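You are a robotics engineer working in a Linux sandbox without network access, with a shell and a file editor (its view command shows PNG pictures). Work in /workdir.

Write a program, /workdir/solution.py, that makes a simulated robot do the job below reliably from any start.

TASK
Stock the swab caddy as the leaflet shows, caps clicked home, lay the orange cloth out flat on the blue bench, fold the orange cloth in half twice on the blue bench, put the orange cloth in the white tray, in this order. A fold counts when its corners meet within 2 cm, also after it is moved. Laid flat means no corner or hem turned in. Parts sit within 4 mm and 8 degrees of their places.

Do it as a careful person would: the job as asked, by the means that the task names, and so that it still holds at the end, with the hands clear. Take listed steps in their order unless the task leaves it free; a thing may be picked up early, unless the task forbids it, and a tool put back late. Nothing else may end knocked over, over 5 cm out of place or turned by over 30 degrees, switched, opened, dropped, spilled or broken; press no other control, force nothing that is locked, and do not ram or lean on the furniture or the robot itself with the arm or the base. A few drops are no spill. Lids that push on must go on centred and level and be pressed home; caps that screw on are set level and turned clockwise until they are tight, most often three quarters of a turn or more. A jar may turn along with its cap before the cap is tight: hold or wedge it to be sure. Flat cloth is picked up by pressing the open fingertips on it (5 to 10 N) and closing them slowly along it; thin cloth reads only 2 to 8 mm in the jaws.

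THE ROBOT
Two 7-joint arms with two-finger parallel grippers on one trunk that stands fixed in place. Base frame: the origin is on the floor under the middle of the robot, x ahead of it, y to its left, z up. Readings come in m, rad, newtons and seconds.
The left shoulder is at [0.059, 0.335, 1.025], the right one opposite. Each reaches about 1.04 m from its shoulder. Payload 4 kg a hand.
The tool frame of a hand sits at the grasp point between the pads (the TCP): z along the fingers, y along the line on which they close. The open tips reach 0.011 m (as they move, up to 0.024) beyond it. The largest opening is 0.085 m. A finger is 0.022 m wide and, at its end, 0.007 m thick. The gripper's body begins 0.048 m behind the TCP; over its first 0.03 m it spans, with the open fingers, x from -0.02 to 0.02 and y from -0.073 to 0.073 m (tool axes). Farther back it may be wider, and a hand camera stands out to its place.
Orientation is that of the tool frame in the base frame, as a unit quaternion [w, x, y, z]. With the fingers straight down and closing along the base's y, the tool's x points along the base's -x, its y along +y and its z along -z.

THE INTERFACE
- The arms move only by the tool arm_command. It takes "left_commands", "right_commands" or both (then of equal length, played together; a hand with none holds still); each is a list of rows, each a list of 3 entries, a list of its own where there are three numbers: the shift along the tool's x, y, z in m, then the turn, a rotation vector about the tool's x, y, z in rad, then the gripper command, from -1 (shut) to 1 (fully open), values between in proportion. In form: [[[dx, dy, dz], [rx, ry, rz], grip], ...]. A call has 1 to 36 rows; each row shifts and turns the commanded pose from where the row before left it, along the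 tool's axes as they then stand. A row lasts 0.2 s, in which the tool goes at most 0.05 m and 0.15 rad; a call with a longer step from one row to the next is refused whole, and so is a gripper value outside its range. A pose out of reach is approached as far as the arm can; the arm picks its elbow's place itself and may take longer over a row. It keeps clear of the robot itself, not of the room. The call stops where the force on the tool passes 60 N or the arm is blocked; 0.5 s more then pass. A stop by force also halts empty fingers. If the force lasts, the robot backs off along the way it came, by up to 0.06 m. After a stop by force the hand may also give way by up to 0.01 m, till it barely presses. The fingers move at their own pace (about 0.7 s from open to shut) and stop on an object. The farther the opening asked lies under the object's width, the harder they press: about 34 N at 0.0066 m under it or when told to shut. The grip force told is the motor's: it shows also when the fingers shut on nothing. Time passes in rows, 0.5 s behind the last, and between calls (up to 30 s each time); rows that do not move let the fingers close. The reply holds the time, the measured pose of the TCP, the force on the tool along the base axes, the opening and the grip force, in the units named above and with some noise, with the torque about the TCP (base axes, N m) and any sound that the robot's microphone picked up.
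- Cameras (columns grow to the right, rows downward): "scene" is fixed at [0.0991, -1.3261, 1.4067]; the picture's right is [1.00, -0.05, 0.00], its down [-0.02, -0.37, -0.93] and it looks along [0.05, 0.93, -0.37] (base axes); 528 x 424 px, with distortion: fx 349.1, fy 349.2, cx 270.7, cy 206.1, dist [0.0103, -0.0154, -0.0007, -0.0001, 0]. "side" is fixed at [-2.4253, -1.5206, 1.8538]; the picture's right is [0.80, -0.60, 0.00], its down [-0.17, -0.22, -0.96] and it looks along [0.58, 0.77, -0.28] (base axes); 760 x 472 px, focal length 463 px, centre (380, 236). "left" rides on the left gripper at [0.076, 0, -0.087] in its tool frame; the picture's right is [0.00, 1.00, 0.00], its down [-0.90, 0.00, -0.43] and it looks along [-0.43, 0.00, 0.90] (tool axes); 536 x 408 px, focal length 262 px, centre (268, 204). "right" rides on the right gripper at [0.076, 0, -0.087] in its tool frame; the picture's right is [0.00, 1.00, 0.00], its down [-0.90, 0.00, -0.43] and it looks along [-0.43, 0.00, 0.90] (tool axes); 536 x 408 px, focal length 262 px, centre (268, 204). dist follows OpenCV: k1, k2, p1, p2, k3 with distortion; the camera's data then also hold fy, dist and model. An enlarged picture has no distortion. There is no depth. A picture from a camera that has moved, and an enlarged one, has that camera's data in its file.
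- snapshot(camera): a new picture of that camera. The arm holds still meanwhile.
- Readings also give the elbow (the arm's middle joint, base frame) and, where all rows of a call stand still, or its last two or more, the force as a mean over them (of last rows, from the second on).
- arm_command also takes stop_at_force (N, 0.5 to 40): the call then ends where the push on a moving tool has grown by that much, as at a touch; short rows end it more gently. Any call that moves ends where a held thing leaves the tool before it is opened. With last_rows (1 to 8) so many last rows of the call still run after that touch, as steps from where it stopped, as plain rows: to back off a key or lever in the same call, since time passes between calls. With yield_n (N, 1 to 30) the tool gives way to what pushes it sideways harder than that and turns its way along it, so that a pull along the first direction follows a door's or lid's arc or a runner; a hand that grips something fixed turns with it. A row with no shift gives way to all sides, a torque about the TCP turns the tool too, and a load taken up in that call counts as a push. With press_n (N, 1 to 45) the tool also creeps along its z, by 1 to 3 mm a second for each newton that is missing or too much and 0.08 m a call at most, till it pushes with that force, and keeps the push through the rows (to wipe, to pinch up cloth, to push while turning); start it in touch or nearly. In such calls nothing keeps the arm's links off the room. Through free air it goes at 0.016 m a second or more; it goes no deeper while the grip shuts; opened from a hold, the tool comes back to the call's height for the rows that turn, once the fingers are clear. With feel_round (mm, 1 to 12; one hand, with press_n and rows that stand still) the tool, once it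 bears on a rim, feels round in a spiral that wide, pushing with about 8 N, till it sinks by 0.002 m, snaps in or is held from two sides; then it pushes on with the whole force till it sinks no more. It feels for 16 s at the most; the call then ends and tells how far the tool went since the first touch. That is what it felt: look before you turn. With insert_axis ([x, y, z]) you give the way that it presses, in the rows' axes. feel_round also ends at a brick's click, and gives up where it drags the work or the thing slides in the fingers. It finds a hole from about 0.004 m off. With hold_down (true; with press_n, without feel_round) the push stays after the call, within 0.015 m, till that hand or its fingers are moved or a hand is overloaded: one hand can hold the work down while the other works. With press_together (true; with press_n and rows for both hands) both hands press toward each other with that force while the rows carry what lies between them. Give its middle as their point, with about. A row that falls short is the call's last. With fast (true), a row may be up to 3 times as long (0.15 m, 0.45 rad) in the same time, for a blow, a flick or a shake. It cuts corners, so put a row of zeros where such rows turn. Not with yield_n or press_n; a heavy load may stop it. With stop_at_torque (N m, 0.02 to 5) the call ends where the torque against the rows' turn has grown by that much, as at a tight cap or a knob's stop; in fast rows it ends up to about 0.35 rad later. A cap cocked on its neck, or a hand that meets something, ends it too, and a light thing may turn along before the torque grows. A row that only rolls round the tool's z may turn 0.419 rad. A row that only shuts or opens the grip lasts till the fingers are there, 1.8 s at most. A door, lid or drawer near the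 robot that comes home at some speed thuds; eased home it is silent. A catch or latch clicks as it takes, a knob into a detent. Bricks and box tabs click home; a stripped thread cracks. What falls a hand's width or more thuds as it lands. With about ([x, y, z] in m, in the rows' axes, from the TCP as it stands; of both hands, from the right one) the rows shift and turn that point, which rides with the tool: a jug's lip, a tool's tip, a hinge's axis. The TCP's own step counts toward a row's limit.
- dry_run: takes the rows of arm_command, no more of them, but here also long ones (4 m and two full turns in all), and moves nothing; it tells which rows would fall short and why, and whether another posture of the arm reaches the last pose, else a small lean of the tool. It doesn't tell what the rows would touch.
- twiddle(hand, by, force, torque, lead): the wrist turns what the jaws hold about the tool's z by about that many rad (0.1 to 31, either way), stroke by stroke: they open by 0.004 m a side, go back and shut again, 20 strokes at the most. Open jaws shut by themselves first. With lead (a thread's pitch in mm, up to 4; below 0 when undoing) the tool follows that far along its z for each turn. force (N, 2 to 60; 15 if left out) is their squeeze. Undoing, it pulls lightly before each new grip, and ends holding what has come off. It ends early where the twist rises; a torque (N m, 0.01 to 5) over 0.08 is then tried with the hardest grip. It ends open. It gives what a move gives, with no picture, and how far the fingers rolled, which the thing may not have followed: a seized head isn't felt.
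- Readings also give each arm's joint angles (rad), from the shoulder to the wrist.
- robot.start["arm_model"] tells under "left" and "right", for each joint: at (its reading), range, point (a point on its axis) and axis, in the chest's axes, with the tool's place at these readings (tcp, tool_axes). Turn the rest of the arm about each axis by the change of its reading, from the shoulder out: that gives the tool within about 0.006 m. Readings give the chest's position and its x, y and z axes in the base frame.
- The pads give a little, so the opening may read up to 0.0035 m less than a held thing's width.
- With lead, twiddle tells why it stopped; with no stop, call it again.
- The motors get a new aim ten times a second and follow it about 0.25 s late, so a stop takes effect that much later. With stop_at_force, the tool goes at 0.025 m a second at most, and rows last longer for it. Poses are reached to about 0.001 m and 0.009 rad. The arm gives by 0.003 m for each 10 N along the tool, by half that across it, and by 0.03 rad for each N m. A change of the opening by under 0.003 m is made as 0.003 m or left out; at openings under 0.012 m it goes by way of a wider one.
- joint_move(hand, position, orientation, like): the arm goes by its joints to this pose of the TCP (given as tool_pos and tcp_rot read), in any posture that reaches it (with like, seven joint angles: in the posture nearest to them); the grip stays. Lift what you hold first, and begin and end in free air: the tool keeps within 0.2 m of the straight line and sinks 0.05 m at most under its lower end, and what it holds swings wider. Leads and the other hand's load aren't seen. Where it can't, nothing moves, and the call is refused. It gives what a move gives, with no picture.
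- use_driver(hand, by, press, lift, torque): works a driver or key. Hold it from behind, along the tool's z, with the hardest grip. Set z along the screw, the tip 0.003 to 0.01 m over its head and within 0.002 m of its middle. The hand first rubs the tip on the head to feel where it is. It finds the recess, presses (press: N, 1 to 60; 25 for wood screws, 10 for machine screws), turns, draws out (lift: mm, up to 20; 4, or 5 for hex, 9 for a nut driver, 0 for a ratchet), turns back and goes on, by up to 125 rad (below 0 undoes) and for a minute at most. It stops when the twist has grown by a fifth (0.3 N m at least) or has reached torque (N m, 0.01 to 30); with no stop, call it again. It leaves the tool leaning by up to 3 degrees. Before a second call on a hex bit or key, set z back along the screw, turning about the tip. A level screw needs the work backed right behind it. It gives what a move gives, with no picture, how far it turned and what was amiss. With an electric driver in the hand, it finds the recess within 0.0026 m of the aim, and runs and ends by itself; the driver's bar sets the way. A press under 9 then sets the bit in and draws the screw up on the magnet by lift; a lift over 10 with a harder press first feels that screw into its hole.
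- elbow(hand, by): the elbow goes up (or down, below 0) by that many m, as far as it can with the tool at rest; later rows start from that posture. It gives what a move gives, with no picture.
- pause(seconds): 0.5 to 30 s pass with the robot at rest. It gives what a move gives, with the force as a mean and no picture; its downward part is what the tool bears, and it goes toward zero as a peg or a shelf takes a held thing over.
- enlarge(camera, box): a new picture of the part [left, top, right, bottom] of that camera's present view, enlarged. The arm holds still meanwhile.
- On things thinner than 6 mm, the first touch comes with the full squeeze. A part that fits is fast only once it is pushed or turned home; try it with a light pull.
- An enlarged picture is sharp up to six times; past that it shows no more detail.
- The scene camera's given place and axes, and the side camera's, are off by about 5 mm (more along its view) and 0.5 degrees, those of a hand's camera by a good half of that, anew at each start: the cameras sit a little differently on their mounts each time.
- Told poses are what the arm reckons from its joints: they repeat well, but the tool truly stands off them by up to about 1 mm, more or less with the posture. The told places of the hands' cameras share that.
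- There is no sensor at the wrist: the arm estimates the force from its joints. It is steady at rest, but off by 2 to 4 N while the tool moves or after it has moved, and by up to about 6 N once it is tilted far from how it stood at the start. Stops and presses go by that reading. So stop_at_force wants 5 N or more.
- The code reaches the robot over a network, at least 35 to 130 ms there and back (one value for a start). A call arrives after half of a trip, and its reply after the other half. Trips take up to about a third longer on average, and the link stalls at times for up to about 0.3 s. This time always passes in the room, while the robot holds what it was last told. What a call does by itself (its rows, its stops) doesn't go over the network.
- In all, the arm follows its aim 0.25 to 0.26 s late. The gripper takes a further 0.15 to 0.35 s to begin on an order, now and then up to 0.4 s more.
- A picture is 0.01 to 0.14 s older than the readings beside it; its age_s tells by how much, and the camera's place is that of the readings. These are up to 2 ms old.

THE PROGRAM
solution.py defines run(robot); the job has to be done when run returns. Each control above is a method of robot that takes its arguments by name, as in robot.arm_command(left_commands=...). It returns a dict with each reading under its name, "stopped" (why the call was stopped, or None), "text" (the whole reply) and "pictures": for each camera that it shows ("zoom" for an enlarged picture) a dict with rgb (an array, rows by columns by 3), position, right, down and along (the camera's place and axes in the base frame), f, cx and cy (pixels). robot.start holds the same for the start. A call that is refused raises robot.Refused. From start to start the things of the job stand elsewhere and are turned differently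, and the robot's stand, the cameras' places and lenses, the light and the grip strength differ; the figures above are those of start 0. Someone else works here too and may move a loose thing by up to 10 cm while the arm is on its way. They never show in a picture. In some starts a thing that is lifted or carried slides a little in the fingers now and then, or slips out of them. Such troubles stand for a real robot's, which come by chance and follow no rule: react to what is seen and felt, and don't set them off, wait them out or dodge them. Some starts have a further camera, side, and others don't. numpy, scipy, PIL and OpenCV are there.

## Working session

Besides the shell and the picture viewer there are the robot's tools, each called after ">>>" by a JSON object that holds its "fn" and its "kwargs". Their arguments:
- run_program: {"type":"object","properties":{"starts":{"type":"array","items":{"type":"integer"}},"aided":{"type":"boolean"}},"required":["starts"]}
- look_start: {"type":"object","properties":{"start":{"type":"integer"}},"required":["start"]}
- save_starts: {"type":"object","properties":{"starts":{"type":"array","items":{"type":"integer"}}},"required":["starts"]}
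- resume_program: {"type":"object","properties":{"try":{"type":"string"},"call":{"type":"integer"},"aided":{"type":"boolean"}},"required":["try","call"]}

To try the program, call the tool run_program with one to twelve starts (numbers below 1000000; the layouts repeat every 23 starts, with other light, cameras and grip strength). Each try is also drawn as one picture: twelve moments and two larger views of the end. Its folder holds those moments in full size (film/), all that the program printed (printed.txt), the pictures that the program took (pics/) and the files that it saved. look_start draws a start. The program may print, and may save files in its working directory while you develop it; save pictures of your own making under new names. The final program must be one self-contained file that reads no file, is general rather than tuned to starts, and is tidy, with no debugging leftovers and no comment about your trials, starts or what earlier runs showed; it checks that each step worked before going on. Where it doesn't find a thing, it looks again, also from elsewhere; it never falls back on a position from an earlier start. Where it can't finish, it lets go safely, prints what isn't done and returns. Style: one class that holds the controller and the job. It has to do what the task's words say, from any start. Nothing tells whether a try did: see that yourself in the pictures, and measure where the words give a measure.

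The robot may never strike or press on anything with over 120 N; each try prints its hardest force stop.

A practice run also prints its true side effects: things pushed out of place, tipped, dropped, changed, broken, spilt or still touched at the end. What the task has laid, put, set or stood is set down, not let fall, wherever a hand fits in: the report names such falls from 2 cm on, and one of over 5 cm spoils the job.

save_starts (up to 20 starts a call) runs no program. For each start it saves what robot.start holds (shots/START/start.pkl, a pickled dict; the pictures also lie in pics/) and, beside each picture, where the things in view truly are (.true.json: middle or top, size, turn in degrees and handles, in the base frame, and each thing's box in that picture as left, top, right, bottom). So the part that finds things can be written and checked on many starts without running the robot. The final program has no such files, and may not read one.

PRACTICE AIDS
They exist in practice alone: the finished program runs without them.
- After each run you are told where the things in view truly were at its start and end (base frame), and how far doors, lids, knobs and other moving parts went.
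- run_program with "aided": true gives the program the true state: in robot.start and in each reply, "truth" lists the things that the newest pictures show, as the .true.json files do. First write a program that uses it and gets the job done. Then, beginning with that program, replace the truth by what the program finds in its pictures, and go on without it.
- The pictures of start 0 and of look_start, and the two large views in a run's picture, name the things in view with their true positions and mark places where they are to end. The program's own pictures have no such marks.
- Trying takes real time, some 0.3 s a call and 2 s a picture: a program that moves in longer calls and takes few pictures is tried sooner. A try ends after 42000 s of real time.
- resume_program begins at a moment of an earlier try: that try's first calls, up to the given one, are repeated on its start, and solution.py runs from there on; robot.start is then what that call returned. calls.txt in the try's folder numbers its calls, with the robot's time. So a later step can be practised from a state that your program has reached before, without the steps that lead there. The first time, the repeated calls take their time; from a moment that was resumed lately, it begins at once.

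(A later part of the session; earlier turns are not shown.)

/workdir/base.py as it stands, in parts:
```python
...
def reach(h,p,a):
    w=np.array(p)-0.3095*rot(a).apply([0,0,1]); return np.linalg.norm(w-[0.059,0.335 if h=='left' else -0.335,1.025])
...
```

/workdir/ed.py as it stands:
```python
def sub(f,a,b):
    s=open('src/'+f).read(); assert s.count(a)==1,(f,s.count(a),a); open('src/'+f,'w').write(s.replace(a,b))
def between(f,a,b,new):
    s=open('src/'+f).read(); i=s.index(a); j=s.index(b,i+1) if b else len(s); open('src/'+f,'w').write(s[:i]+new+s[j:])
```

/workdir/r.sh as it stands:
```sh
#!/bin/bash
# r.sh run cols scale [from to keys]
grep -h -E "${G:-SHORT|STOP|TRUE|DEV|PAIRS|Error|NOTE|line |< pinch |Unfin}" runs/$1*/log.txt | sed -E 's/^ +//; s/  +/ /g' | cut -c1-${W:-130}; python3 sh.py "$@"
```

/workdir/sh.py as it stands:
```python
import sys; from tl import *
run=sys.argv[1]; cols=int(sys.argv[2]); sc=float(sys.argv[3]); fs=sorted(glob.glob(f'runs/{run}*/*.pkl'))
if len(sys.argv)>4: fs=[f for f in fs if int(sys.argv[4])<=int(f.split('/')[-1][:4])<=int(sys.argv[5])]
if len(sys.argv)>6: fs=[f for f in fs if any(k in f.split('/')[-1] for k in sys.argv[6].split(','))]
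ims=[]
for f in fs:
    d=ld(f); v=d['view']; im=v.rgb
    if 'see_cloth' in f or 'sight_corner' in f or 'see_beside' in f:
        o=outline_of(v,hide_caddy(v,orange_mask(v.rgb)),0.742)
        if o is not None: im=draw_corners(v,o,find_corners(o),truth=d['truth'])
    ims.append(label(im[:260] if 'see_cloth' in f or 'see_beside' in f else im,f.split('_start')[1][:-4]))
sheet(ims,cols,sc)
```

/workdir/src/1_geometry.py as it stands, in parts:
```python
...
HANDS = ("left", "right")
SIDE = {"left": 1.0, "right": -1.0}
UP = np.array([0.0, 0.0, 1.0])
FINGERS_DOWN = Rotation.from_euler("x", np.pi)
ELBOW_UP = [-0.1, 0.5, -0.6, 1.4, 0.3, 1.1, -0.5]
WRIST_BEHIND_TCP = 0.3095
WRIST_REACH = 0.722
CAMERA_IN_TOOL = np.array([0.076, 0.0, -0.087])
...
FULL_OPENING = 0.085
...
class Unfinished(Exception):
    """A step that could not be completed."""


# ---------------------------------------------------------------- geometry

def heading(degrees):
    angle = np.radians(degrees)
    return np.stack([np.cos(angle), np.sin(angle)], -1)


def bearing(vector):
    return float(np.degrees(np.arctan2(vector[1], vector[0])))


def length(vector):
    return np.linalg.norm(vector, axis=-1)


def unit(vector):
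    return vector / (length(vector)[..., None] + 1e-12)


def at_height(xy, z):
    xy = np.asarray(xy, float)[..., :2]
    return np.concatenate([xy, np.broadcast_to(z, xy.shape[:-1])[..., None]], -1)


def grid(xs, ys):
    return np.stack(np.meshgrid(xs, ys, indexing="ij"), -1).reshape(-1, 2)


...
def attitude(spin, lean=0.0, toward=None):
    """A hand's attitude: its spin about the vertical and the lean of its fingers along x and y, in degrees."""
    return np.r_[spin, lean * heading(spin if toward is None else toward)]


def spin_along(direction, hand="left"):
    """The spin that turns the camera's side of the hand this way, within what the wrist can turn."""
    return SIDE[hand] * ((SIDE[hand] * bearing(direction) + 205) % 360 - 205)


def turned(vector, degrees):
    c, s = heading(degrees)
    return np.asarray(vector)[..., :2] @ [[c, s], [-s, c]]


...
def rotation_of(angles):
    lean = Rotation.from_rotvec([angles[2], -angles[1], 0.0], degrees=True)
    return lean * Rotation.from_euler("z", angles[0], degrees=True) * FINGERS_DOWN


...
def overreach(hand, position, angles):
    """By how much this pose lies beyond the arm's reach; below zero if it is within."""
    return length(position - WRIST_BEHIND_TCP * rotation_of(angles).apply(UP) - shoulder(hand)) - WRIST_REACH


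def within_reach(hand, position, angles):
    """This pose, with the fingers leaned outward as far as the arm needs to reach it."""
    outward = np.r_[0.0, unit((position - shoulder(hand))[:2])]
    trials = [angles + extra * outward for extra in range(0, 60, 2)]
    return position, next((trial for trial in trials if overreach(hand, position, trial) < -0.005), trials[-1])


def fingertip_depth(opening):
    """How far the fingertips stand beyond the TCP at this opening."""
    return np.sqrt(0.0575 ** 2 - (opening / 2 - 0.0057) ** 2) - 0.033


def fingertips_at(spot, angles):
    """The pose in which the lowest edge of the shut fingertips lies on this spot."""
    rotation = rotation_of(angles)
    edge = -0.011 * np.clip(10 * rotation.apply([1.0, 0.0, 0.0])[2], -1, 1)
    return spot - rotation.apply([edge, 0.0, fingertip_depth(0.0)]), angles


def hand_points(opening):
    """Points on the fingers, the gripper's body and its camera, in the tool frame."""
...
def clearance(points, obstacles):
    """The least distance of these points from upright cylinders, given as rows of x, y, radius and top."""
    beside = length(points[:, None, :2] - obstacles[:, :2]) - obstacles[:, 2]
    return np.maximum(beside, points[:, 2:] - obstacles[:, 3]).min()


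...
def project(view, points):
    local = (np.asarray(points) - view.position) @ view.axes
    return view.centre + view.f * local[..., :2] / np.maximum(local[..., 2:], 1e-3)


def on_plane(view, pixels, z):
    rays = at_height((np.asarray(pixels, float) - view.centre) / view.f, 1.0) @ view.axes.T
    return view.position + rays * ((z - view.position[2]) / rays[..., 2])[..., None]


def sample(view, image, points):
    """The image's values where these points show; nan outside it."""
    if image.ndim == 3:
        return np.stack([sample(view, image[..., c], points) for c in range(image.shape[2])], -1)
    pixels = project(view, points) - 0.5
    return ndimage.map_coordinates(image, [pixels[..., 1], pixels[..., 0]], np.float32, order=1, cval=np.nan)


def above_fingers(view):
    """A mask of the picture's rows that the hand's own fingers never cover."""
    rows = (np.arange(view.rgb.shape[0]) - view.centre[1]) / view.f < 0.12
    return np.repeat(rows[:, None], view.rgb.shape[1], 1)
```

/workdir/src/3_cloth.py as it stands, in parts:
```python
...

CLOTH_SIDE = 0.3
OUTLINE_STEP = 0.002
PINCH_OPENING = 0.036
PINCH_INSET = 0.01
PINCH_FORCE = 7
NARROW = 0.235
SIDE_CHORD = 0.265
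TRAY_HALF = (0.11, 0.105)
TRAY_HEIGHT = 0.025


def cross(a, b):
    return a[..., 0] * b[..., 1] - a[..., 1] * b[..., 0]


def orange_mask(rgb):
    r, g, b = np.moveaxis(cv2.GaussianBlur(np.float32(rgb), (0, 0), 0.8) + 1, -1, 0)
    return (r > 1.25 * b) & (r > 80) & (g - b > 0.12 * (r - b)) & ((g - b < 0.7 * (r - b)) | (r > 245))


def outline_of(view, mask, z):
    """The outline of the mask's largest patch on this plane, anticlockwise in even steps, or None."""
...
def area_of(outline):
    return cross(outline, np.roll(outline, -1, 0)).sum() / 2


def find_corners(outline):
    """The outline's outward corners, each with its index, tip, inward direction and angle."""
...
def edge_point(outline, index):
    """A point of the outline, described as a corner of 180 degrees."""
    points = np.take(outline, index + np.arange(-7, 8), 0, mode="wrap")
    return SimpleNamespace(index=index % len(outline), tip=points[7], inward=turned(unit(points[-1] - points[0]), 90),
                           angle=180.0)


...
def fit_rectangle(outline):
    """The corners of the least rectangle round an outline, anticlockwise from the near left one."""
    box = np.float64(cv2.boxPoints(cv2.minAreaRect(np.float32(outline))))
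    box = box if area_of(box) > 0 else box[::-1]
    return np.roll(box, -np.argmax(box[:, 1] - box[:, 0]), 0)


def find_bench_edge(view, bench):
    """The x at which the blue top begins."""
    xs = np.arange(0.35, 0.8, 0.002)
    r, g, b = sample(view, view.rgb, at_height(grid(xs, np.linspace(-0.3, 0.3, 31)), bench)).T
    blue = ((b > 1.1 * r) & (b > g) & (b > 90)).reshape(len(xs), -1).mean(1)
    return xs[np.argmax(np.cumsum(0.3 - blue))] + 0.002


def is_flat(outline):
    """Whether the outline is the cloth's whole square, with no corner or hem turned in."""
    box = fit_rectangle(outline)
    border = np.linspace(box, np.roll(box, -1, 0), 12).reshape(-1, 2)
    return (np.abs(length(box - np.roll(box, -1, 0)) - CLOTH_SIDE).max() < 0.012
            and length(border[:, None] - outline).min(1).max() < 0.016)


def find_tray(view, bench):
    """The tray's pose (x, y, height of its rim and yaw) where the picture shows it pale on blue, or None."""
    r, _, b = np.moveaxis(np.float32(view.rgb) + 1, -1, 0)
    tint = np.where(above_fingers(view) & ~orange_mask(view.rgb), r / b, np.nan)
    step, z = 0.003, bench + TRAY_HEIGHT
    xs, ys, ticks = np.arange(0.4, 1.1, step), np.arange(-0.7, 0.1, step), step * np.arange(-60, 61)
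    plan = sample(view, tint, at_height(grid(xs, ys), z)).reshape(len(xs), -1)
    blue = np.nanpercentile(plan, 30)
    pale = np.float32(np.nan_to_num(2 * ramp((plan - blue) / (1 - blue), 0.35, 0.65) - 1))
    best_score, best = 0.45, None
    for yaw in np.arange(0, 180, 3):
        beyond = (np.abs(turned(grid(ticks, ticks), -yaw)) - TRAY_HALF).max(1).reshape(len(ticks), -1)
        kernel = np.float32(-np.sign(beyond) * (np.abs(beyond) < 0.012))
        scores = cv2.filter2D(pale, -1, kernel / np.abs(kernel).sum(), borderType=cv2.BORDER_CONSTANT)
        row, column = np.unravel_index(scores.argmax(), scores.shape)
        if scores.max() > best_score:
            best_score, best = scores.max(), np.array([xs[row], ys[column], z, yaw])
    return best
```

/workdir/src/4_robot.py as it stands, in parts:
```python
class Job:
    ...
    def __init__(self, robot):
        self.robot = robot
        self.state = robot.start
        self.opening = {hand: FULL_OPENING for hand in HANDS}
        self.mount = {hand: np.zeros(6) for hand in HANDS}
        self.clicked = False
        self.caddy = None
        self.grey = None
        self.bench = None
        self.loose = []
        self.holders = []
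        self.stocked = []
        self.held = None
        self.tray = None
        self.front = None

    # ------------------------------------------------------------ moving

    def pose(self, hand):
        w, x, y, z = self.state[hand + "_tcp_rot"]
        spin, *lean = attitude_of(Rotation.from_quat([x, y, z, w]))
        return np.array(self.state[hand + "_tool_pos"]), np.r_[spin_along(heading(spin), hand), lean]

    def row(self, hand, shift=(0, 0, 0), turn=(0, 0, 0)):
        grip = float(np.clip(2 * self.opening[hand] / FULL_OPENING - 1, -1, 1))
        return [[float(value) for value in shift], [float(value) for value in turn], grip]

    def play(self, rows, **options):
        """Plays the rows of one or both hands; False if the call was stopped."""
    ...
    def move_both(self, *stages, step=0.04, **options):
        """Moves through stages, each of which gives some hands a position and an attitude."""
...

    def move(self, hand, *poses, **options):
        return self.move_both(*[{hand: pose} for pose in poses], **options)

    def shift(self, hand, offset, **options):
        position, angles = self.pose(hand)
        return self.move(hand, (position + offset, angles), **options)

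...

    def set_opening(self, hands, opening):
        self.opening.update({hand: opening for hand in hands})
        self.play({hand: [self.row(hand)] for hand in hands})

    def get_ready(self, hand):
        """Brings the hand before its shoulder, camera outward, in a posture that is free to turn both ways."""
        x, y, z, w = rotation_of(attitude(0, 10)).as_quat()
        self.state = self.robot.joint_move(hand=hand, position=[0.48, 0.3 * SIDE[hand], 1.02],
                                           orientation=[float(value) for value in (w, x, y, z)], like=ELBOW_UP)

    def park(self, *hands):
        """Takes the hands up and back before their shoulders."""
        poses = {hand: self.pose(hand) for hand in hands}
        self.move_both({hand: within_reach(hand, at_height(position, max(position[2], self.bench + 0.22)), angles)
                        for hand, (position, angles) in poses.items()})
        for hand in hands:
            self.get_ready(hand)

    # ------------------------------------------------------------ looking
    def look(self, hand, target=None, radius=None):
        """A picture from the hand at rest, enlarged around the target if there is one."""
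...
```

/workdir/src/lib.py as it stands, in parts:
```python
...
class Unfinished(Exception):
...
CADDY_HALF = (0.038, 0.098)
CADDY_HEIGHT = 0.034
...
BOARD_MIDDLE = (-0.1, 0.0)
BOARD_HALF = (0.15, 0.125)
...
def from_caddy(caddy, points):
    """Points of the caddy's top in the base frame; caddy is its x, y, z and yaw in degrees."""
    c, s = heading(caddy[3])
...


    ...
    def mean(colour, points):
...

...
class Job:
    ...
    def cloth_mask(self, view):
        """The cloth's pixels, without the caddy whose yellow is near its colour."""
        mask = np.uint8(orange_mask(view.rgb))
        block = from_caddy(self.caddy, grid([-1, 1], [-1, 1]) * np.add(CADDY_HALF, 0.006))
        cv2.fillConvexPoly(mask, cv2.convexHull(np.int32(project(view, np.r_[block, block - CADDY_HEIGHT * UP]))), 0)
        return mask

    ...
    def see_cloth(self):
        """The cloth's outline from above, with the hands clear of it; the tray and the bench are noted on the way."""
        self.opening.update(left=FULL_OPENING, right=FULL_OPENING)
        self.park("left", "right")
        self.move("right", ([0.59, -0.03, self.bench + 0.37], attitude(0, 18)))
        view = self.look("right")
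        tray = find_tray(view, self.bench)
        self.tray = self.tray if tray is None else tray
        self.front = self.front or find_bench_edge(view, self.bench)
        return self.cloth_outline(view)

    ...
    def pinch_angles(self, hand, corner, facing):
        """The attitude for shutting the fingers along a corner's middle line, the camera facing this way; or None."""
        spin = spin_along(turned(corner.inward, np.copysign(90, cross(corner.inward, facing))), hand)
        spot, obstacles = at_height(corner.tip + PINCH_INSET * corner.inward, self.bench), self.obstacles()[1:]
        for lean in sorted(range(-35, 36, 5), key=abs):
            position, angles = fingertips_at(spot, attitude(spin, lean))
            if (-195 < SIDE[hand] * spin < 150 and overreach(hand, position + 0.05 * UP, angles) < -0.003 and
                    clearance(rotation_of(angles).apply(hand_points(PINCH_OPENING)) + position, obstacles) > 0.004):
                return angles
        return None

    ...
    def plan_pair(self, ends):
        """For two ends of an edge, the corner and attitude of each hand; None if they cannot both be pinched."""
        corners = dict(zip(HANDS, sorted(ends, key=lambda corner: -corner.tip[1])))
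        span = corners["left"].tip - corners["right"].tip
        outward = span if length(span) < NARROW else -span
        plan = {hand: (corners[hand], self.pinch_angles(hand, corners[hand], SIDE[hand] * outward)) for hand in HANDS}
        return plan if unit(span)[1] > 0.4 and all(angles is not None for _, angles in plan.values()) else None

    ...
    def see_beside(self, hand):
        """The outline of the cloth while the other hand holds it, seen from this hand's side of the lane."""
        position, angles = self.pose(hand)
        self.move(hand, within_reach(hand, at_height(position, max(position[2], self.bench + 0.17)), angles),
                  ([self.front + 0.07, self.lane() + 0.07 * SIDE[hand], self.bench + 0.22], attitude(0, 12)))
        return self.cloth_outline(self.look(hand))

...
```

>>> {"fn": "resume_program", "kwargs": {"try": "047_start1", "call": 147, "aided": true}}

```text
start 1: the program ran to its end; ended at 457 s after 60 calls; force stops 0; side effects: none; picture: runs/050_start1/film.png
truly, at the start (base frame, m): alcohol spray middle [0.685, 0.375, 0.799], turned -90.0 degrees; swab tube middle [0.6, 0.375, 0.785], turned -90.0 degrees; swab tube middle [0.6, 0.325, 0.785], turned -90.0 degrees; inspection torch middle [0.685, 0.25, 0.79], turned -90.0 degrees; die brush middle [0.689, 0.19, 0.754], turned -90.0 degrees; test strip vial middle [0.733, 0.33, 0.776], turned -90.0 degrees; spray cap middle [0.685, 0.312, 0.762], turned -90.0 degrees; test swab middle [0.6, 0.257, 0.786], turned -90.0 degrees; test swab middle [0.603, 0.204, 0.786], turned -90.0 degrees; orange cloth middle [0.745, -0.082, 0.76], its own corners [[0.823, -0.037, 0.741], [0.801, -0.12, 0.741], [0.777, -0.111, 0.785], [0.708, 0.019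, 0.741]], 24% lying open; blue bench top [0.81, 0.05, 0.74], turned -90.0 degrees; white tray top [0.743, -0.4, 0.744], turned -65.0 degrees; caddy board middle [0.71, 0.29, 0.769], turned -90.0 degrees; swab caddy middle [0.81, 0.29, 0.765], turned -90.0 degrees; cloth tray middle [0.743, -0.4, 0.752], turned -65.0 degrees
truly, at the end (base frame, m): alcohol spray middle [0.685, 0.375, 0.799], turned -90.0 degrees; swab tube middle [0.6, 0.375, 0.785], turned -90.0 degrees; swab tube middle [0.6, 0.325, 0.785], turned -90.0 degrees; inspection torch middle [0.685, 0.25, 0.79], turned -90.0 degrees; die brush middle [0.689, 0.19, 0.754], turned -90.0 degrees; test strip vial middle [0.733, 0.33, 0.776], turned -90.0 degrees; spray cap middle [0.685, 0.312, 0.762], turned -90.0 degrees; test swab middle [0.6, 0.257, 0.786], turned -90.0 degrees; test swab middle [0.603, 0.204, 0.786], turned -90.0 degrees; orange cloth middle [0.632, -0.008, 0.744], its own corners [[0.565, -0.079, 0.745], [0.564, -0.079, 0.741], [0.563, -0.076, 0.755], [0.561, -0.08, 0.755]], 27% lying open; blue bench top [0.81, 0.05, 0.74], turned -90.0 degrees; white tray top [0.743, -0.4, 0.744], turned -65.0 degrees; caddy board middle [0.71, 0.29, 0.769], turned -90.0 degrees; swab caddy middle [0.81, 0.29, 0.765], turned -90.0 degrees
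truly, parts that move: pink mailer front wall turns from 90 (shut) to 0 (open) degrees: 0 at the start, 0 to 0 on the way, 0 at the end; pink mailer right front ear turns from 90 (shut) to 0 (open) degrees: -0 at the start, -0 to -0 on the way, -0 at the end; pink mailer right outer wall turns from 90 (shut) to 0 (open) degrees: -0 at the start, -0 to -0 on the way, -0 at the end
```

```bash
cd /workdir && W=330 ./r.sh 050 5 0.5 154 999
```

```text
TRUE seen [[541,-171,5],[547,-169,6],[563,114,15],[556,118,23]] open 0.51 top 23 
NOTE area 0.475 sides [299. 149. 299. 149.] gaps [8. 8. 4. 5.] front 0.506 lane -0.025
NOTE z 0.001584
TRUE seen [[789,-88,4],[786,-82,5],[498,-85,0],[494,-92,-3]] open 0.51 top 14 
NOTE area 0.471 sides [147. 298. 147. 298.] gaps [4. 7. 6. 3.] front 0.506 lane -0.025
TRUE [[789,-88,4],[786,-82,5],[498,-85,0],[494,-92,-3]] open 0.51 top 14 
PAIRS 7/7 8/9
NOTE box [[ 0.4857 0.0498] [ 0.4919 -0.0903] [ 0.7835 -0.0865] [ 0.7855 0.0544]]
#171 t393.4 l [0.4572, 0.0397, 0.8286] F[1.3, 2.0, -1.0] op 0.0504 r [0.4579, -0.082, 0.8265] F[1.3, -1.2, 3.2] op 0.0504 STOP stopped in row 19 (left hand): the arm was blocked (arm near the robot Q[ 1.6 0.8 0.9 2.2 0.5 -0.1 -3.1] Q[ 1.2 0.7 0.5 2.3 -0.9 -0.4 -1.5]
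TRUE pre [[789,-88,4],[786,-82,5],[498,-85,0],[495,-92,-3]] open 0.51 top 14 
NOTE faces (0.0029, 0.0029) ((1, 3, -0.1), (1.5, -0.1, 1.6)) ([0.5019 0.0387 0.7407], [ 0.5031 -0.079 0.741 ])
TRUE grip [[785,-86,4],[782,-80,5],[492,-85,10],[492,-91,9]] open 0.52 top 13 
TRUE top [[559,-76,9],[558,-77,1],[781,-90,103],[781,-96,102]] open 0.41 top 105 
TRUE mid [[565,-78,9],[564,-79,1],[617,-74,96],[617,-80,94]] open 0.27 top 99 
TRUE low [[565,-78,8],[564,-79,1],[586,-75,55],[587,-81,53]] open 0.27 top 56 
TRUE laid [[565,-79,9],[564,-79,1],[566,-76,27],[567,-82,25]] open 0.27 top 28 
TRUE seen [[565,-79,5],[564,-79,1],[563,-76,15],[561,-80,15]] open 0.27 top 15 
NOTE area 0.241 sides [150. 151. 150. 151.] gaps [5. 3. 5. 6.] front 0.506 lane -0.025
TRUE [[565,-79,5],[564,-79,1],[563,-76,15],[561,-80,15]] open 0.27 top 15 
PAIRS 1/4 4/4 4/11 3/14 4/11 3/14
```

View /workdir/v/m.png

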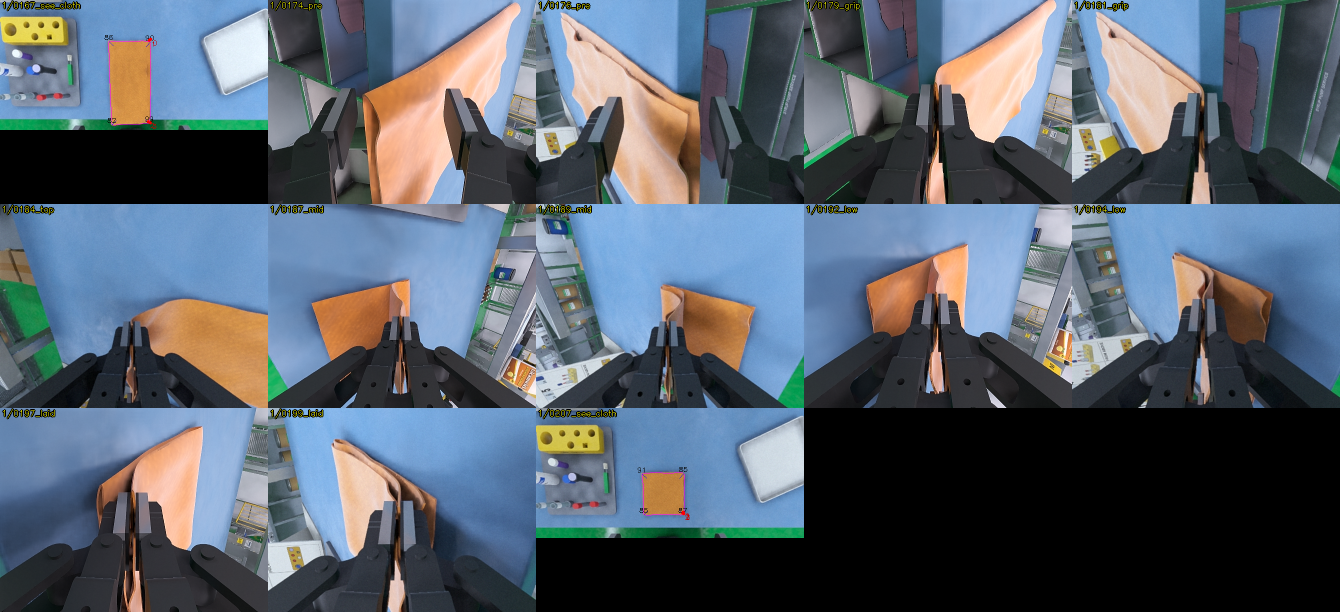

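```bash
cd /workdir && grep -E "^ *#(15[5-9]|16[0-9]|1[7-9][0-9]|20[0-3]) t" runs/050*/log.txt | sed -E 's/F\[[^]]*\] op [0-9.]+//g; s/^ +//; s/  +/ /g' | cut -c1-220
```

```text
#155 t347.1 l [0.4798, 0.3, 1.0204] Q[-0.3 0.2 -0.5 1.8 0.1 1. -0.2]
#156 t349.9 r [0.48, -0.3, 1.0206] Q[-0.3 0.2 -0.5 1.8 0.1 1. -0.2]
#157 t353.1 l [0.6788, 0.0688, 0.7924] r [0.6719, -0.1331, 0.7926] Q[ 0.3 1.1 -0.4 0.8 0.3 1.2 -0.5] Q[ 0.2 1.1 -0.4 1. 0.4 1.1 -0.5]
#158 t354.2 l [0.6794, 0.0683, 0.7695] r [0.6719, -0.1306, 0.7696] Q[ 0.3 1.2 -0.3 0.8 0.3 1.2 -0.5] Q[ 0.2 1.1 -0.4 1. 0.4 1.1 -0.5]
#159 t355.4 l [0.6808, 0.0683, 0.7663] r [0.6718, -0.1308, 0.7653] press_n=6 Q[ 0.3 1.2 -0.3 0.8 0.3 1.2 -0.5] Q[ 0.2 1.1 -0.4 1. 0.4 1.1 -0.5]
#160 t362.0 l [0.5404, 0.0366, 0.7662] r [0.7384, 0.0359, 0.7655] press_n=6 Q[ 0.6 0.9 0.1 1.4 -0.1 0.8 -2.1] Q[ 0.4 1.3 -0.5 0.6 0.6 1.1 0.9]
#161 t363.3 l [0.5367, 0.0357, 0.8098] r [0.738, 0.0361, 0.8117] Q[ 0.6 0.8 0.1 1.4 -0.1 0.9 -2.1] Q[ 0.4 1.3 -0.5 0.5 0.6 1.2 1. ]
#162 t365.5 l [0.537, 0.0352, 0.959] r [0.7382, 0.0365, 0.9603] Q[ 0.6 0.7 0.1 1.2 -0.1 1.3 -2.1] Q[ 0.4 1.1 -0.6 0.5 0.5 1.3 1. ]
#163 t372.4 l [0.4807, 0.2998, 1.0201] Q[-0.3 0.2 -0.5 1.8 0.1 1. -0.2]
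#164 t376.6 r [0.48, -0.3006, 1.0199] Q[-0.2 0.2 -0.4 1.8 0.1 1. -0.2]
#165 t379.5 r [0.5903, -0.031, 1.1102] Q[ 0.4 0.6 -0.4 1. 0.4 1.4 -0.8]
#168 t382.5 l [0.4806, 0.2999, 1.0199] r [0.5899, -0.0293, 1.11] Q[-0.3 0.2 -0.5 1.8 0.1 1. -0.2] Q[ 0.4 0.6 -0.4 1. 0.4 1.4 -0.8]
#169 t383.4 l [0.4806, 0.2999, 1.02] Q[-0.3 0.2 -0.5 1.8 0.1 1. -0.2]
#170 t386.1 r [0.4799, -0.2996, 1.0206] Q[-0.3 0.2 -0.5 1.8 0.1 1. -0.2]
#171 t393.4 l [0.4572, 0.0397, 0.8286] r [0.4579, -0.082, 0.8265] STOP stopped in row 19 (left hand): the arm was blocked (arm near the robot Q[ 1.6 0.8 0.9 2.2 0.5 -0.1 -3.1] Q[ 1.2 0.7 0.5 2.3 -0.9 -0.4 -1.5]
#172 t395.2 l [0.4968, 0.0391, 0.7529] r [0.4978, -0.0789, 0.7541] Q[ 1.7 1.3 0.9 2.2 -0.2 -0.4 -2.8] Q[ 1.1 1. 0.3 2.3 -0.8 -0.9 -1.9]
#177 t399.7 l [0.4821, 0.0387, 0.7546] r [0.4833, -0.079, 0.7549] Q[ 1.7 1.3 0.9 2.2 -0.3 -0.4 -2.7] Q[ 1.2 1. 0.3 2.3 -0.8 -0.9 -1.9]
#182 t410.4 l [0.4201, 0.034, 0.8603] r [0.4199, -0.0845, 0.8599] Q[ 1. 0.6 0.4 1.8 -0.2 0.8 -2. ] Q[ 1.3 0.7 1.1 1.9 -0.8 0.9 -1.5]
#183 t415.6 l [0.7755, 0.0322, 0.8525] r [0.7751, -0.0838, 0.852] Q[ 0.6 1.1 0.5 0.9 -0.3 0.8 -1.9] Q[ 0.8 1.1 1. 1. -0.9 0.9 -1.5]
#185 t421.3 l [0.6096, 0.0515, 0.8434] r [0.6087, -0.0678, 0.8435] Q[ 1.1 0.8 0.6 1.9 0.5 0.1 -2.8] Q[ 1.1 0.8 0.7 1.9 -1.2 0. -1. ]
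#190 t425.1 l [0.5769, 0.049, 0.8009] r [0.577, -0.0693, 0.801] Q[ 1.4 1.1 0.9 2.1 0.1 -0.3 -2.7] Q[ 0.8 0.8 0.1 2.1 -0.9 -0.6 -1.4]
#195 t428.9 l [0.5553, 0.0489, 0.771] r [0.5557, -0.0697, 0.7717] Q[ 1.5 1.2 0.9 2.1 -0.2 -0.4 -2.6] Q[ 0.9 1. 0.1 2.2 -0.8 -0.9 -1.6]
#200 t432.5 l [0.5557, 0.0488, 0.7713] r [0.556, -0.0698, 0.7718] Q[ 1.5 1.2 0.9 2.1 -0.2 -0.4 -2.6] Q[ 0.9 1. 0.1 2.2 -0.8 -0.9 -1.6]
#201 t436.7 l [0.5315, 0.0488, 0.9439] r [0.5308, -0.0684, 0.9426] Q[ 0.7 0.6 0.2 1.5 -0. 1. -2.1] Q[ 0.2 0.6 -0.6 1.5 -2.6 -1. 0.7]
#202 t438.0 l [0.5317, 0.0491, 0.9597] r [0.531, -0.0682, 0.9601] Q[ 0.7 0.5 0.3 1.4 -0. 1. -2.1] Q[ 0.2 0.6 -0.6 1.5 -2.7 -1.1 0.7]
#203 t444.1 l [0.4798, 0.3004, 1.0202] Q[-0.3 0.2 -0.5 1.8 0.1 1. -0.2]
```

```bash
cd /workdir && cp src/6_cloth.py old/6_cloth_v1.py && python3 - <<'E'
from ed import *
sub('1_geometry.py','ELBOW_UP = [-0.1, 0.5, -0.6, 1.4, 0.3, 1.1, -0.5]\n','ELBOW_UP = [-0.1, 0.5, -0.6, 1.4, 0.3, 1.1, -0.5]\nWRIST_FLIPPED = [-0.1, 0.5, -0.6, 1.4, -2.8, -1.1, 1.2]\n')
sub('1_geometry.py','''    """A step that could not be completed."""
''','''    """A step that could not be completed."""


class Setback(Exception):
    """A move with the cloth that went wrong, after which the cloth is put down and looked at anew."""
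''')
between('4_robot.py','    def get_ready','    def park','''    def get_ready(self, hand, outward=False):
        """Brings the hand before its shoulder, in the posture for work with its camera ahead or else outward."""
        x, y, z, w = rotation_of(attitude(90 * SIDE[hand] * outward, 10, 0)).as_quat()
        self.state = self.robot.joint_move(hand=hand, position=[0.48, 0.3 * SIDE[hand], 1.02],
                                           orientation=[float(value) for value in (w, x, y, z)],
                                           like=WRIST_FLIPPED if outward else ELBOW_UP)

''')
sub('4_robot.py','def park(self, *hands):','def park(self, *hands, outward=()):')
sub('4_robot.py','            self.get_ready(hand)\n','            self.get_ready(hand, hand in outward)\n')
sub('4_robot.py','''    def move(self, hand, *poses''','''    def reach(self, *stages, **options):
        """Moves through stages one by one; a setback if a hand does not get there or the cloth that it holds slips."""
        holding = [hand for hand in HANDS if self.has_cloth(hand)]
        for stage in stages:
            for _ in range(2):
                self.move_both(stage, **options)
                if not all(self.has_cloth(hand) for hand in holding):
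                    raise Setback("the cloth slipped")
                if all(length(self.pose(hand)[0] - position) < 0.008 for hand, (position, _) in stage.items()):
                    break
            else:
                raise Setback("a hand did not get to its place")

    def move(self, hand, *poses''')
sub('4_robot.py','''        self.front = None
''','''        self.front = None
        self.facing = 1
''')
sub('4_robot.py','''        return np.array(self.state[hand + "_tool_pos"]), np.r_[spin_along(heading(spin), hand), lean]''',
'''        beyond_flip = self.state[hand + "_joint angles"][4] < -np.pi / 2 and SIDE[hand] * spin_along(heading(spin), hand) < -115
        spin = spin_along(heading(spin), hand) + 360 * SIDE[hand] * beyond_flip
        return np.array(self.state[hand + "_tool_pos"]), np.r_[spin, lean]''')
between('3_cloth.py','CLOTH_SIDE =','def cross','''CLOTH_SIDE = 0.3
OUTLINE_STEP = 0.002
PINCH_OPENING = 0.036
PINCH_INSETS = (0.01, 0.016, 0.024)
PINCH_FORCE = 7
NARROW = 0.235
SIDE_CHORD = 0.265
FINGER_HALF = 0.011
OVERHANG = 0.017
EDGE_LEAN = 55
EDGE_OPENING = 0.05
TRAY_HALF = (0.11, 0.105)
TRAY_HEIGHT = 0.025


''')
between('3_cloth.py','def is_flat','def find_tray','''def outer_corners(outline):
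    """The outline's farthest points toward the corners of its rectangle, in their order."""
    box = fit_rectangle(outline)
    ways = unit(unit(box - np.roll(box, 1, 0)) + unit(box - np.roll(box, -1, 0)))
    return outline[np.argmax(outline @ ways.T, 0)] + OUTLINE_STEP * ways


def has_shape(outline, folds):
    """Whether the outline is that of the cloth halved so many times, with nothing turned in or sticking out."""
    box = fit_rectangle(outline)
    sides = np.sort(length(box[:2] - box[1:3])) - CLOTH_SIDE / np.array([1 + (folds > 0), 1 + (folds > 1)])
    border = np.linspace(box, np.roll(box, -1, 0), 12).reshape(-1, 2)
    return np.abs(sides).max() < 0.012 and length(border[:, None] - outline).min(1).max() < (0.02 if folds else 0.015)


''')
E
cat > src/6_cloth.py <<'E'

    # ------------------------------------------------------------ seeing the cloth

    def cloth_mask(self, view):
        """The cloth's pixels, without the caddy whose yellow is near its colour."""
        mask = np.uint8(orange_mask(view.rgb))
        block = from_caddy(self.caddy, grid([-1, 1], [-1, 1]) * np.add(CADDY_HALF, 0.006))
        cv2.fillConvexPoly(mask, cv2.convexHull(np.int32(project(view, np.r_[block, block - CADDY_HEIGHT * UP]))), 0)
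        return mask

    def cloth_outline(self, view):
        return outline_of(view, self.cloth_mask(view), self.bench + 0.002)

    def see_cloth(self):
        """The cloth's outline from above, with the hands clear of it; the tray and the bench are noted on the way."""
        self.opening.update(left=FULL_OPENING, right=FULL_OPENING)
        self.park(*HANDS)
        for hand, y in (("right", -0.03), ("right", -0.35), ("left", 0.3)):
            self.move(hand, ([0.59, y, self.bench + 0.37], attitude(0, 18)))
            view = self.look(hand)
            self.note_tray(view)
            self.front = self.front or find_bench_edge(view, self.bench)
            outline = self.cloth_outline(view)
            if outline is not None and area_of(outline) > 0.005:
                return outline
        raise Unfinished("the cloth was not found")

    def note_tray(self, view):
        tray = find_tray(view, self.bench)
        self.tray = self.tray if tray is None else tray

    def see_beside(self, hand):
        """The outline of the cloth while the other hand holds it, seen from this hand's side of the lane."""
        position, angles = self.pose(hand)
        self.move(hand, within_reach(hand, at_height(position, max(position[2], self.bench + 0.17)), angles),
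                  ([self.front + 0.07, self.lane() + 0.07 * SIDE[hand], self.bench + 0.22], attitude(0, 12)))
        outline = self.cloth_outline(self.look(hand))
        if outline is None:
            raise Setback("the held cloth is not in view")
        return outline

    def sight_corner(self, hand, corner):
        """A corner seen again from close above; None if it is no longer there."""
        outline = self.cloth_outline(self.look(hand, at_height(corner.tip, self.bench), 0.08))
        if outline is None:
            return None
        nearest = edge_point(outline, np.argmin(length(outline - corner.tip)))
        found = [other for other in (find_corners(outline) if corner.angle < 180 else []) + [nearest]
                 if length(other.tip - corner.tip) < 0.025 and other.inward @ corner.inward > 0.8]
        return found[0] if found else None

    def sight_tip(self, hand, expected):
        """The near corner on this hand's side, seen from close by; None if it is not near where it is expected."""
        view = self.look(hand, at_height(expected, self.bench), 0.07)
        rows, columns = np.nonzero(cv2.erode(self.cloth_mask(view), np.ones((3, 3))))
        points = on_plane(view, np.c_[columns, rows] + 0.5, self.bench + 0.002)[:, :2]
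        points = points[length(points - expected) < 0.06]
        tip = points[np.argmax(points @ [-1, SIDE[hand]])] if len(points) > 200 else None
        return tip if tip is not None and length(tip - expected) < 0.045 else None

    def unmoved(self, hand, outline):
        """Whether this hand sees the cloth's border where the outline has it."""
        view = self.look(hand)
        seen = np.where(above_fingers(view), self.cloth_mask(view), np.nan)
        inward = 0.012 * turned(unit(np.roll(outline, -5, 0) - np.roll(outline, 5, 0)), 90)
        steps = np.subtract(*[sample(view, seen, at_height(outline + way, self.bench)) for way in (inward, -inward)])
        return np.nansum(steps) >= 0.5 * np.isfinite(steps).sum()

    def lane(self, points=None):
        """The y at which a shape, by default the flat cloth, has most room between the caddy's board and the tray."""
        square = grid(*[np.linspace(-1, 1, 21)] * 2)
        square = square[np.abs(square).max(1) == 1]
        points = CLOTH_SIDE / 2 * square + [self.front + CLOTH_SIDE / 2, 0] if points is None else points

        def gaps(border):
            return (border[:, None, 1] - points[:, 1])[np.abs(border[:, None, 0] - points[:, 0]) < 0.015]

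        most = gaps(from_caddy(self.caddy, BOARD_MIDDLE + square * BOARD_HALF)).min(initial=0.1)
        least = -1.0 if self.tray is None else gaps(from_caddy(self.tray, square * TRAY_HALF)).max(initial=-1.0)
        return max((most + least) / 2, min(most - 0.015, -0.025))

    # ------------------------------------------------------------ taking hold of the cloth

    def has_cloth(self, hand):
        return self.opening[hand] == 0 and 0.0007 < self.state[hand + "_opening"] < 0.016

    def fingertips(self, hand):
        position, angles = self.pose(hand)
        return position + fingertip_depth(0.0) * rotation_of(angles).apply(UP)

    def jaw(self, hand, spot, height, lean=0.0, way=0.0):
        """The pose with the shut fingertips over a spot, the pads facing this way and the fingers leaning along it."""
        angles = attitude(way + self.facing * SIDE[hand] * 90, lean, way)
        return within_reach(hand, *fingertips_at(at_height(spot, self.bench + height), angles))

    def abreast(self, x, y, height, chord, lean=0.0, way=0.0):
        """Poses for both hands side by side, their fingertips a chord apart about this point."""
        return {hand: self.jaw(hand, [x, y] + SIDE[hand] * chord / 2 * heading(way + 90), height, lean, way)
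                for hand in HANDS}

    def pinch_angles(self, hand, corner, facing):
        """The attitude for shutting the fingers along a corner's middle line, the camera facing this way; or None."""
        spin = spin_along(turned(corner.inward, np.copysign(90, cross(corner.inward, facing))), hand)
        spot, obstacles = at_height(corner.tip + PINCH_INSETS[0] * corner.inward, self.bench), self.obstacles()[1:]
        other = HANDS[hand == "left"]
        tool, turn = self.pose(other)
        wrist = tool - WRIST_BEHIND_TCP * rotation_of(turn).apply(UP)
        arm = np.linspace([tool, self.state[other + "_elbow"]], [wrist, wrist], 8).reshape(-1, 3)
        for lean in sorted(range(-35, 36, 5), key=abs):
            position, angles = fingertips_at(spot, attitude(spin, lean) + np.r_[0.0, 2 * corner.inward])
            rotation = rotation_of(angles)
            own = position + 0.04 * UP - np.outer(np.linspace(0.1, WRIST_BEHIND_TCP, 5), rotation.apply(UP))
            if (-195 < SIDE[hand] * spin < 150 and overreach(hand, position + 0.05 * UP, angles) < -0.003
                    and spot[0] > self.front + 0.025
                    and clearance(rotation.apply(hand_points(PINCH_OPENING)) + position, obstacles) > 0.004
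                    and (not self.has_cloth(other) or length(own[:, None] - arm).min() > 0.16)):
                return angles
        return None

    def pinch(self, hand, corner, angles):
        """Presses the open fingertips on a corner and shuts them along the cloth, deeper in if they hold nothing."""
        def above(rise):
            return fingertips_at(at_height(corner.tip + inset * corner.inward, self.bench + rise), angles)

        if angles is None:
            raise Setback("the corner cannot be reached")
        for inset in PINCH_INSETS:
            self.opening[hand] = PINCH_OPENING
            self.reach(*[{hand: within_reach(hand, *above(rise))} for rise in (0.13, 0.08)])
            corner = self.sight_corner(hand, corner)
            if corner is None:
                break
            self.reach({hand: above(0.04)})
            self.move(hand, above(0.003), step=0.02)
            rows = [self.row(hand)] * 2
            for self.opening[hand] in np.linspace(PINCH_OPENING, 0.0, 10)[1:]:
                rows.append(self.row(hand))
            if not self.play({hand: rows + [self.row(hand)] * 2}, press_n=PINCH_FORCE):
                self.set_opening([hand], 0.0)
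            self.shift(hand, 0.01 * UP)
            if self.has_cloth(hand):
                return
        raise Setback("the corner was not pinched")

    def plan_pair(self, ends):
        """For two ends of an edge, the corner and attitude of each hand; None if they cannot both be pinched."""
        corners = dict(zip(HANDS, sorted(ends, key=lambda corner: -corner.tip[1])))
        span = corners["left"].tip - corners["right"].tip
        outward = span if length(span) < NARROW else -span
        plan = {hand: (corners[hand], self.pinch_angles(hand, corners[hand], SIDE[hand] * outward)) for hand in HANDS}
        return plan if unit(span)[1] > 0.4 and all(angles is not None for _, angles in plan.values()) else None

    def pinch_pair(self, plan):
        self.facing = 1 if length(plan["left"][0].tip - plan["right"][0].tip) < NARROW else -1
        self.reach({hand: within_reach(hand, at_height(corner.tip + [-0.03, 0.1 * SIDE[hand]], self.bench + 0.22), angles)
                    for hand, (corner, angles) in plan.items()})
        for hand, (corner, angles) in plan.items():
            self.pinch(hand, corner, angles)

    def slide(self, outline, middle, way, inset, chord, turn=0.0, overhang=OVERHANG):
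        """Slides the cloth under two fingertips, set in from its near hem, till it lies square at the bench's edge."""
        shape = turned(outline[::4] - outline.mean(0), -way)
        press = turned(middle - outline.mean(0), -way) + [inset, 0.0]
        goal = self.front - overhang - turned(turned(outer_corners(outline) - outline.mean(0), -way), turn)[:, 0].clip(max=0).sum() / 2
        count = 1 + int(abs(turn - way) / 10)
        path = []
        for x, angle in np.linspace([outline.mean(0)[0], way], [goal, turn], count + 1):
            y = self.lane(turned(shape, angle) + [x, 0]) if path else outline.mean(0)[1]
            path.append(([x, y] + turned(press, angle), angle))
        self.facing = 1
        self.park(*HANDS, outward=[hand for hand in HANDS if SIDE[hand] * turn >= 0])
        self.opening.update(left=0.0, right=0.0)
        (x, y), _ = path[0]
        self.reach(self.abreast(x, y, 0.14, chord, 0, way), self.abreast(x, y, 0.03, chord, 0, way))
        if not all(self.unmoved(hand, outline) for hand in HANDS):
            return
        self.move_both(self.abreast(x, y, 0.006, chord, 0, way), step=0.012)
        self.play({hand: [self.row(hand)] * 5 for hand in HANDS}, press_n=6)
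        height = np.mean([self.fingertips(hand)[2] for hand in HANDS]) - self.bench
        self.move_both(*[self.abreast(*spot, height, chord, 0, angle) for spot, angle in path[1:]], step=0.015, press_n=6)
        self.lift(*HANDS)

    def present(self, folds, turn=0.0):
        """Slides the cloth till its near hem juts over the bench's edge; gives that hem's left and right end."""
        for _ in range(5):
            outline = self.see_cloth()
            corners = outer_corners(outline)
            left, right, far_right, far_left = corners
            jut = self.front - corners[:2, 0]
            crosswise = folds == 1 and length(left - right) > 0.75 * CLOTH_SIDE
            if not crosswise and np.abs(jut - OVERHANG).max() < 0.0055 and abs(corners[:, 1].mean() - self.lane(outline[::4] - [0, corners[:, 1].mean()])) < 0.02:
                return left, right
            way = bearing(left + far_left - right - far_right) - 90
            depth = length(far_left + far_right - left - right) / 2
            if crosswise:
                self.slide(outline, (left + right) / 2, way, depth - 0.01, 0.2, 90.0)
            elif folds == 1:
                self.slide_lengthwise(outline, corners)
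            else:
                self.slide(outline, (left + right) / 2, way, depth - 0.01 if folds else 0.08, 0.12 if folds else 0.2)
        raise Setback("the cloth did not come to the bench's edge")
E
echo
```

```text
(no output)
```

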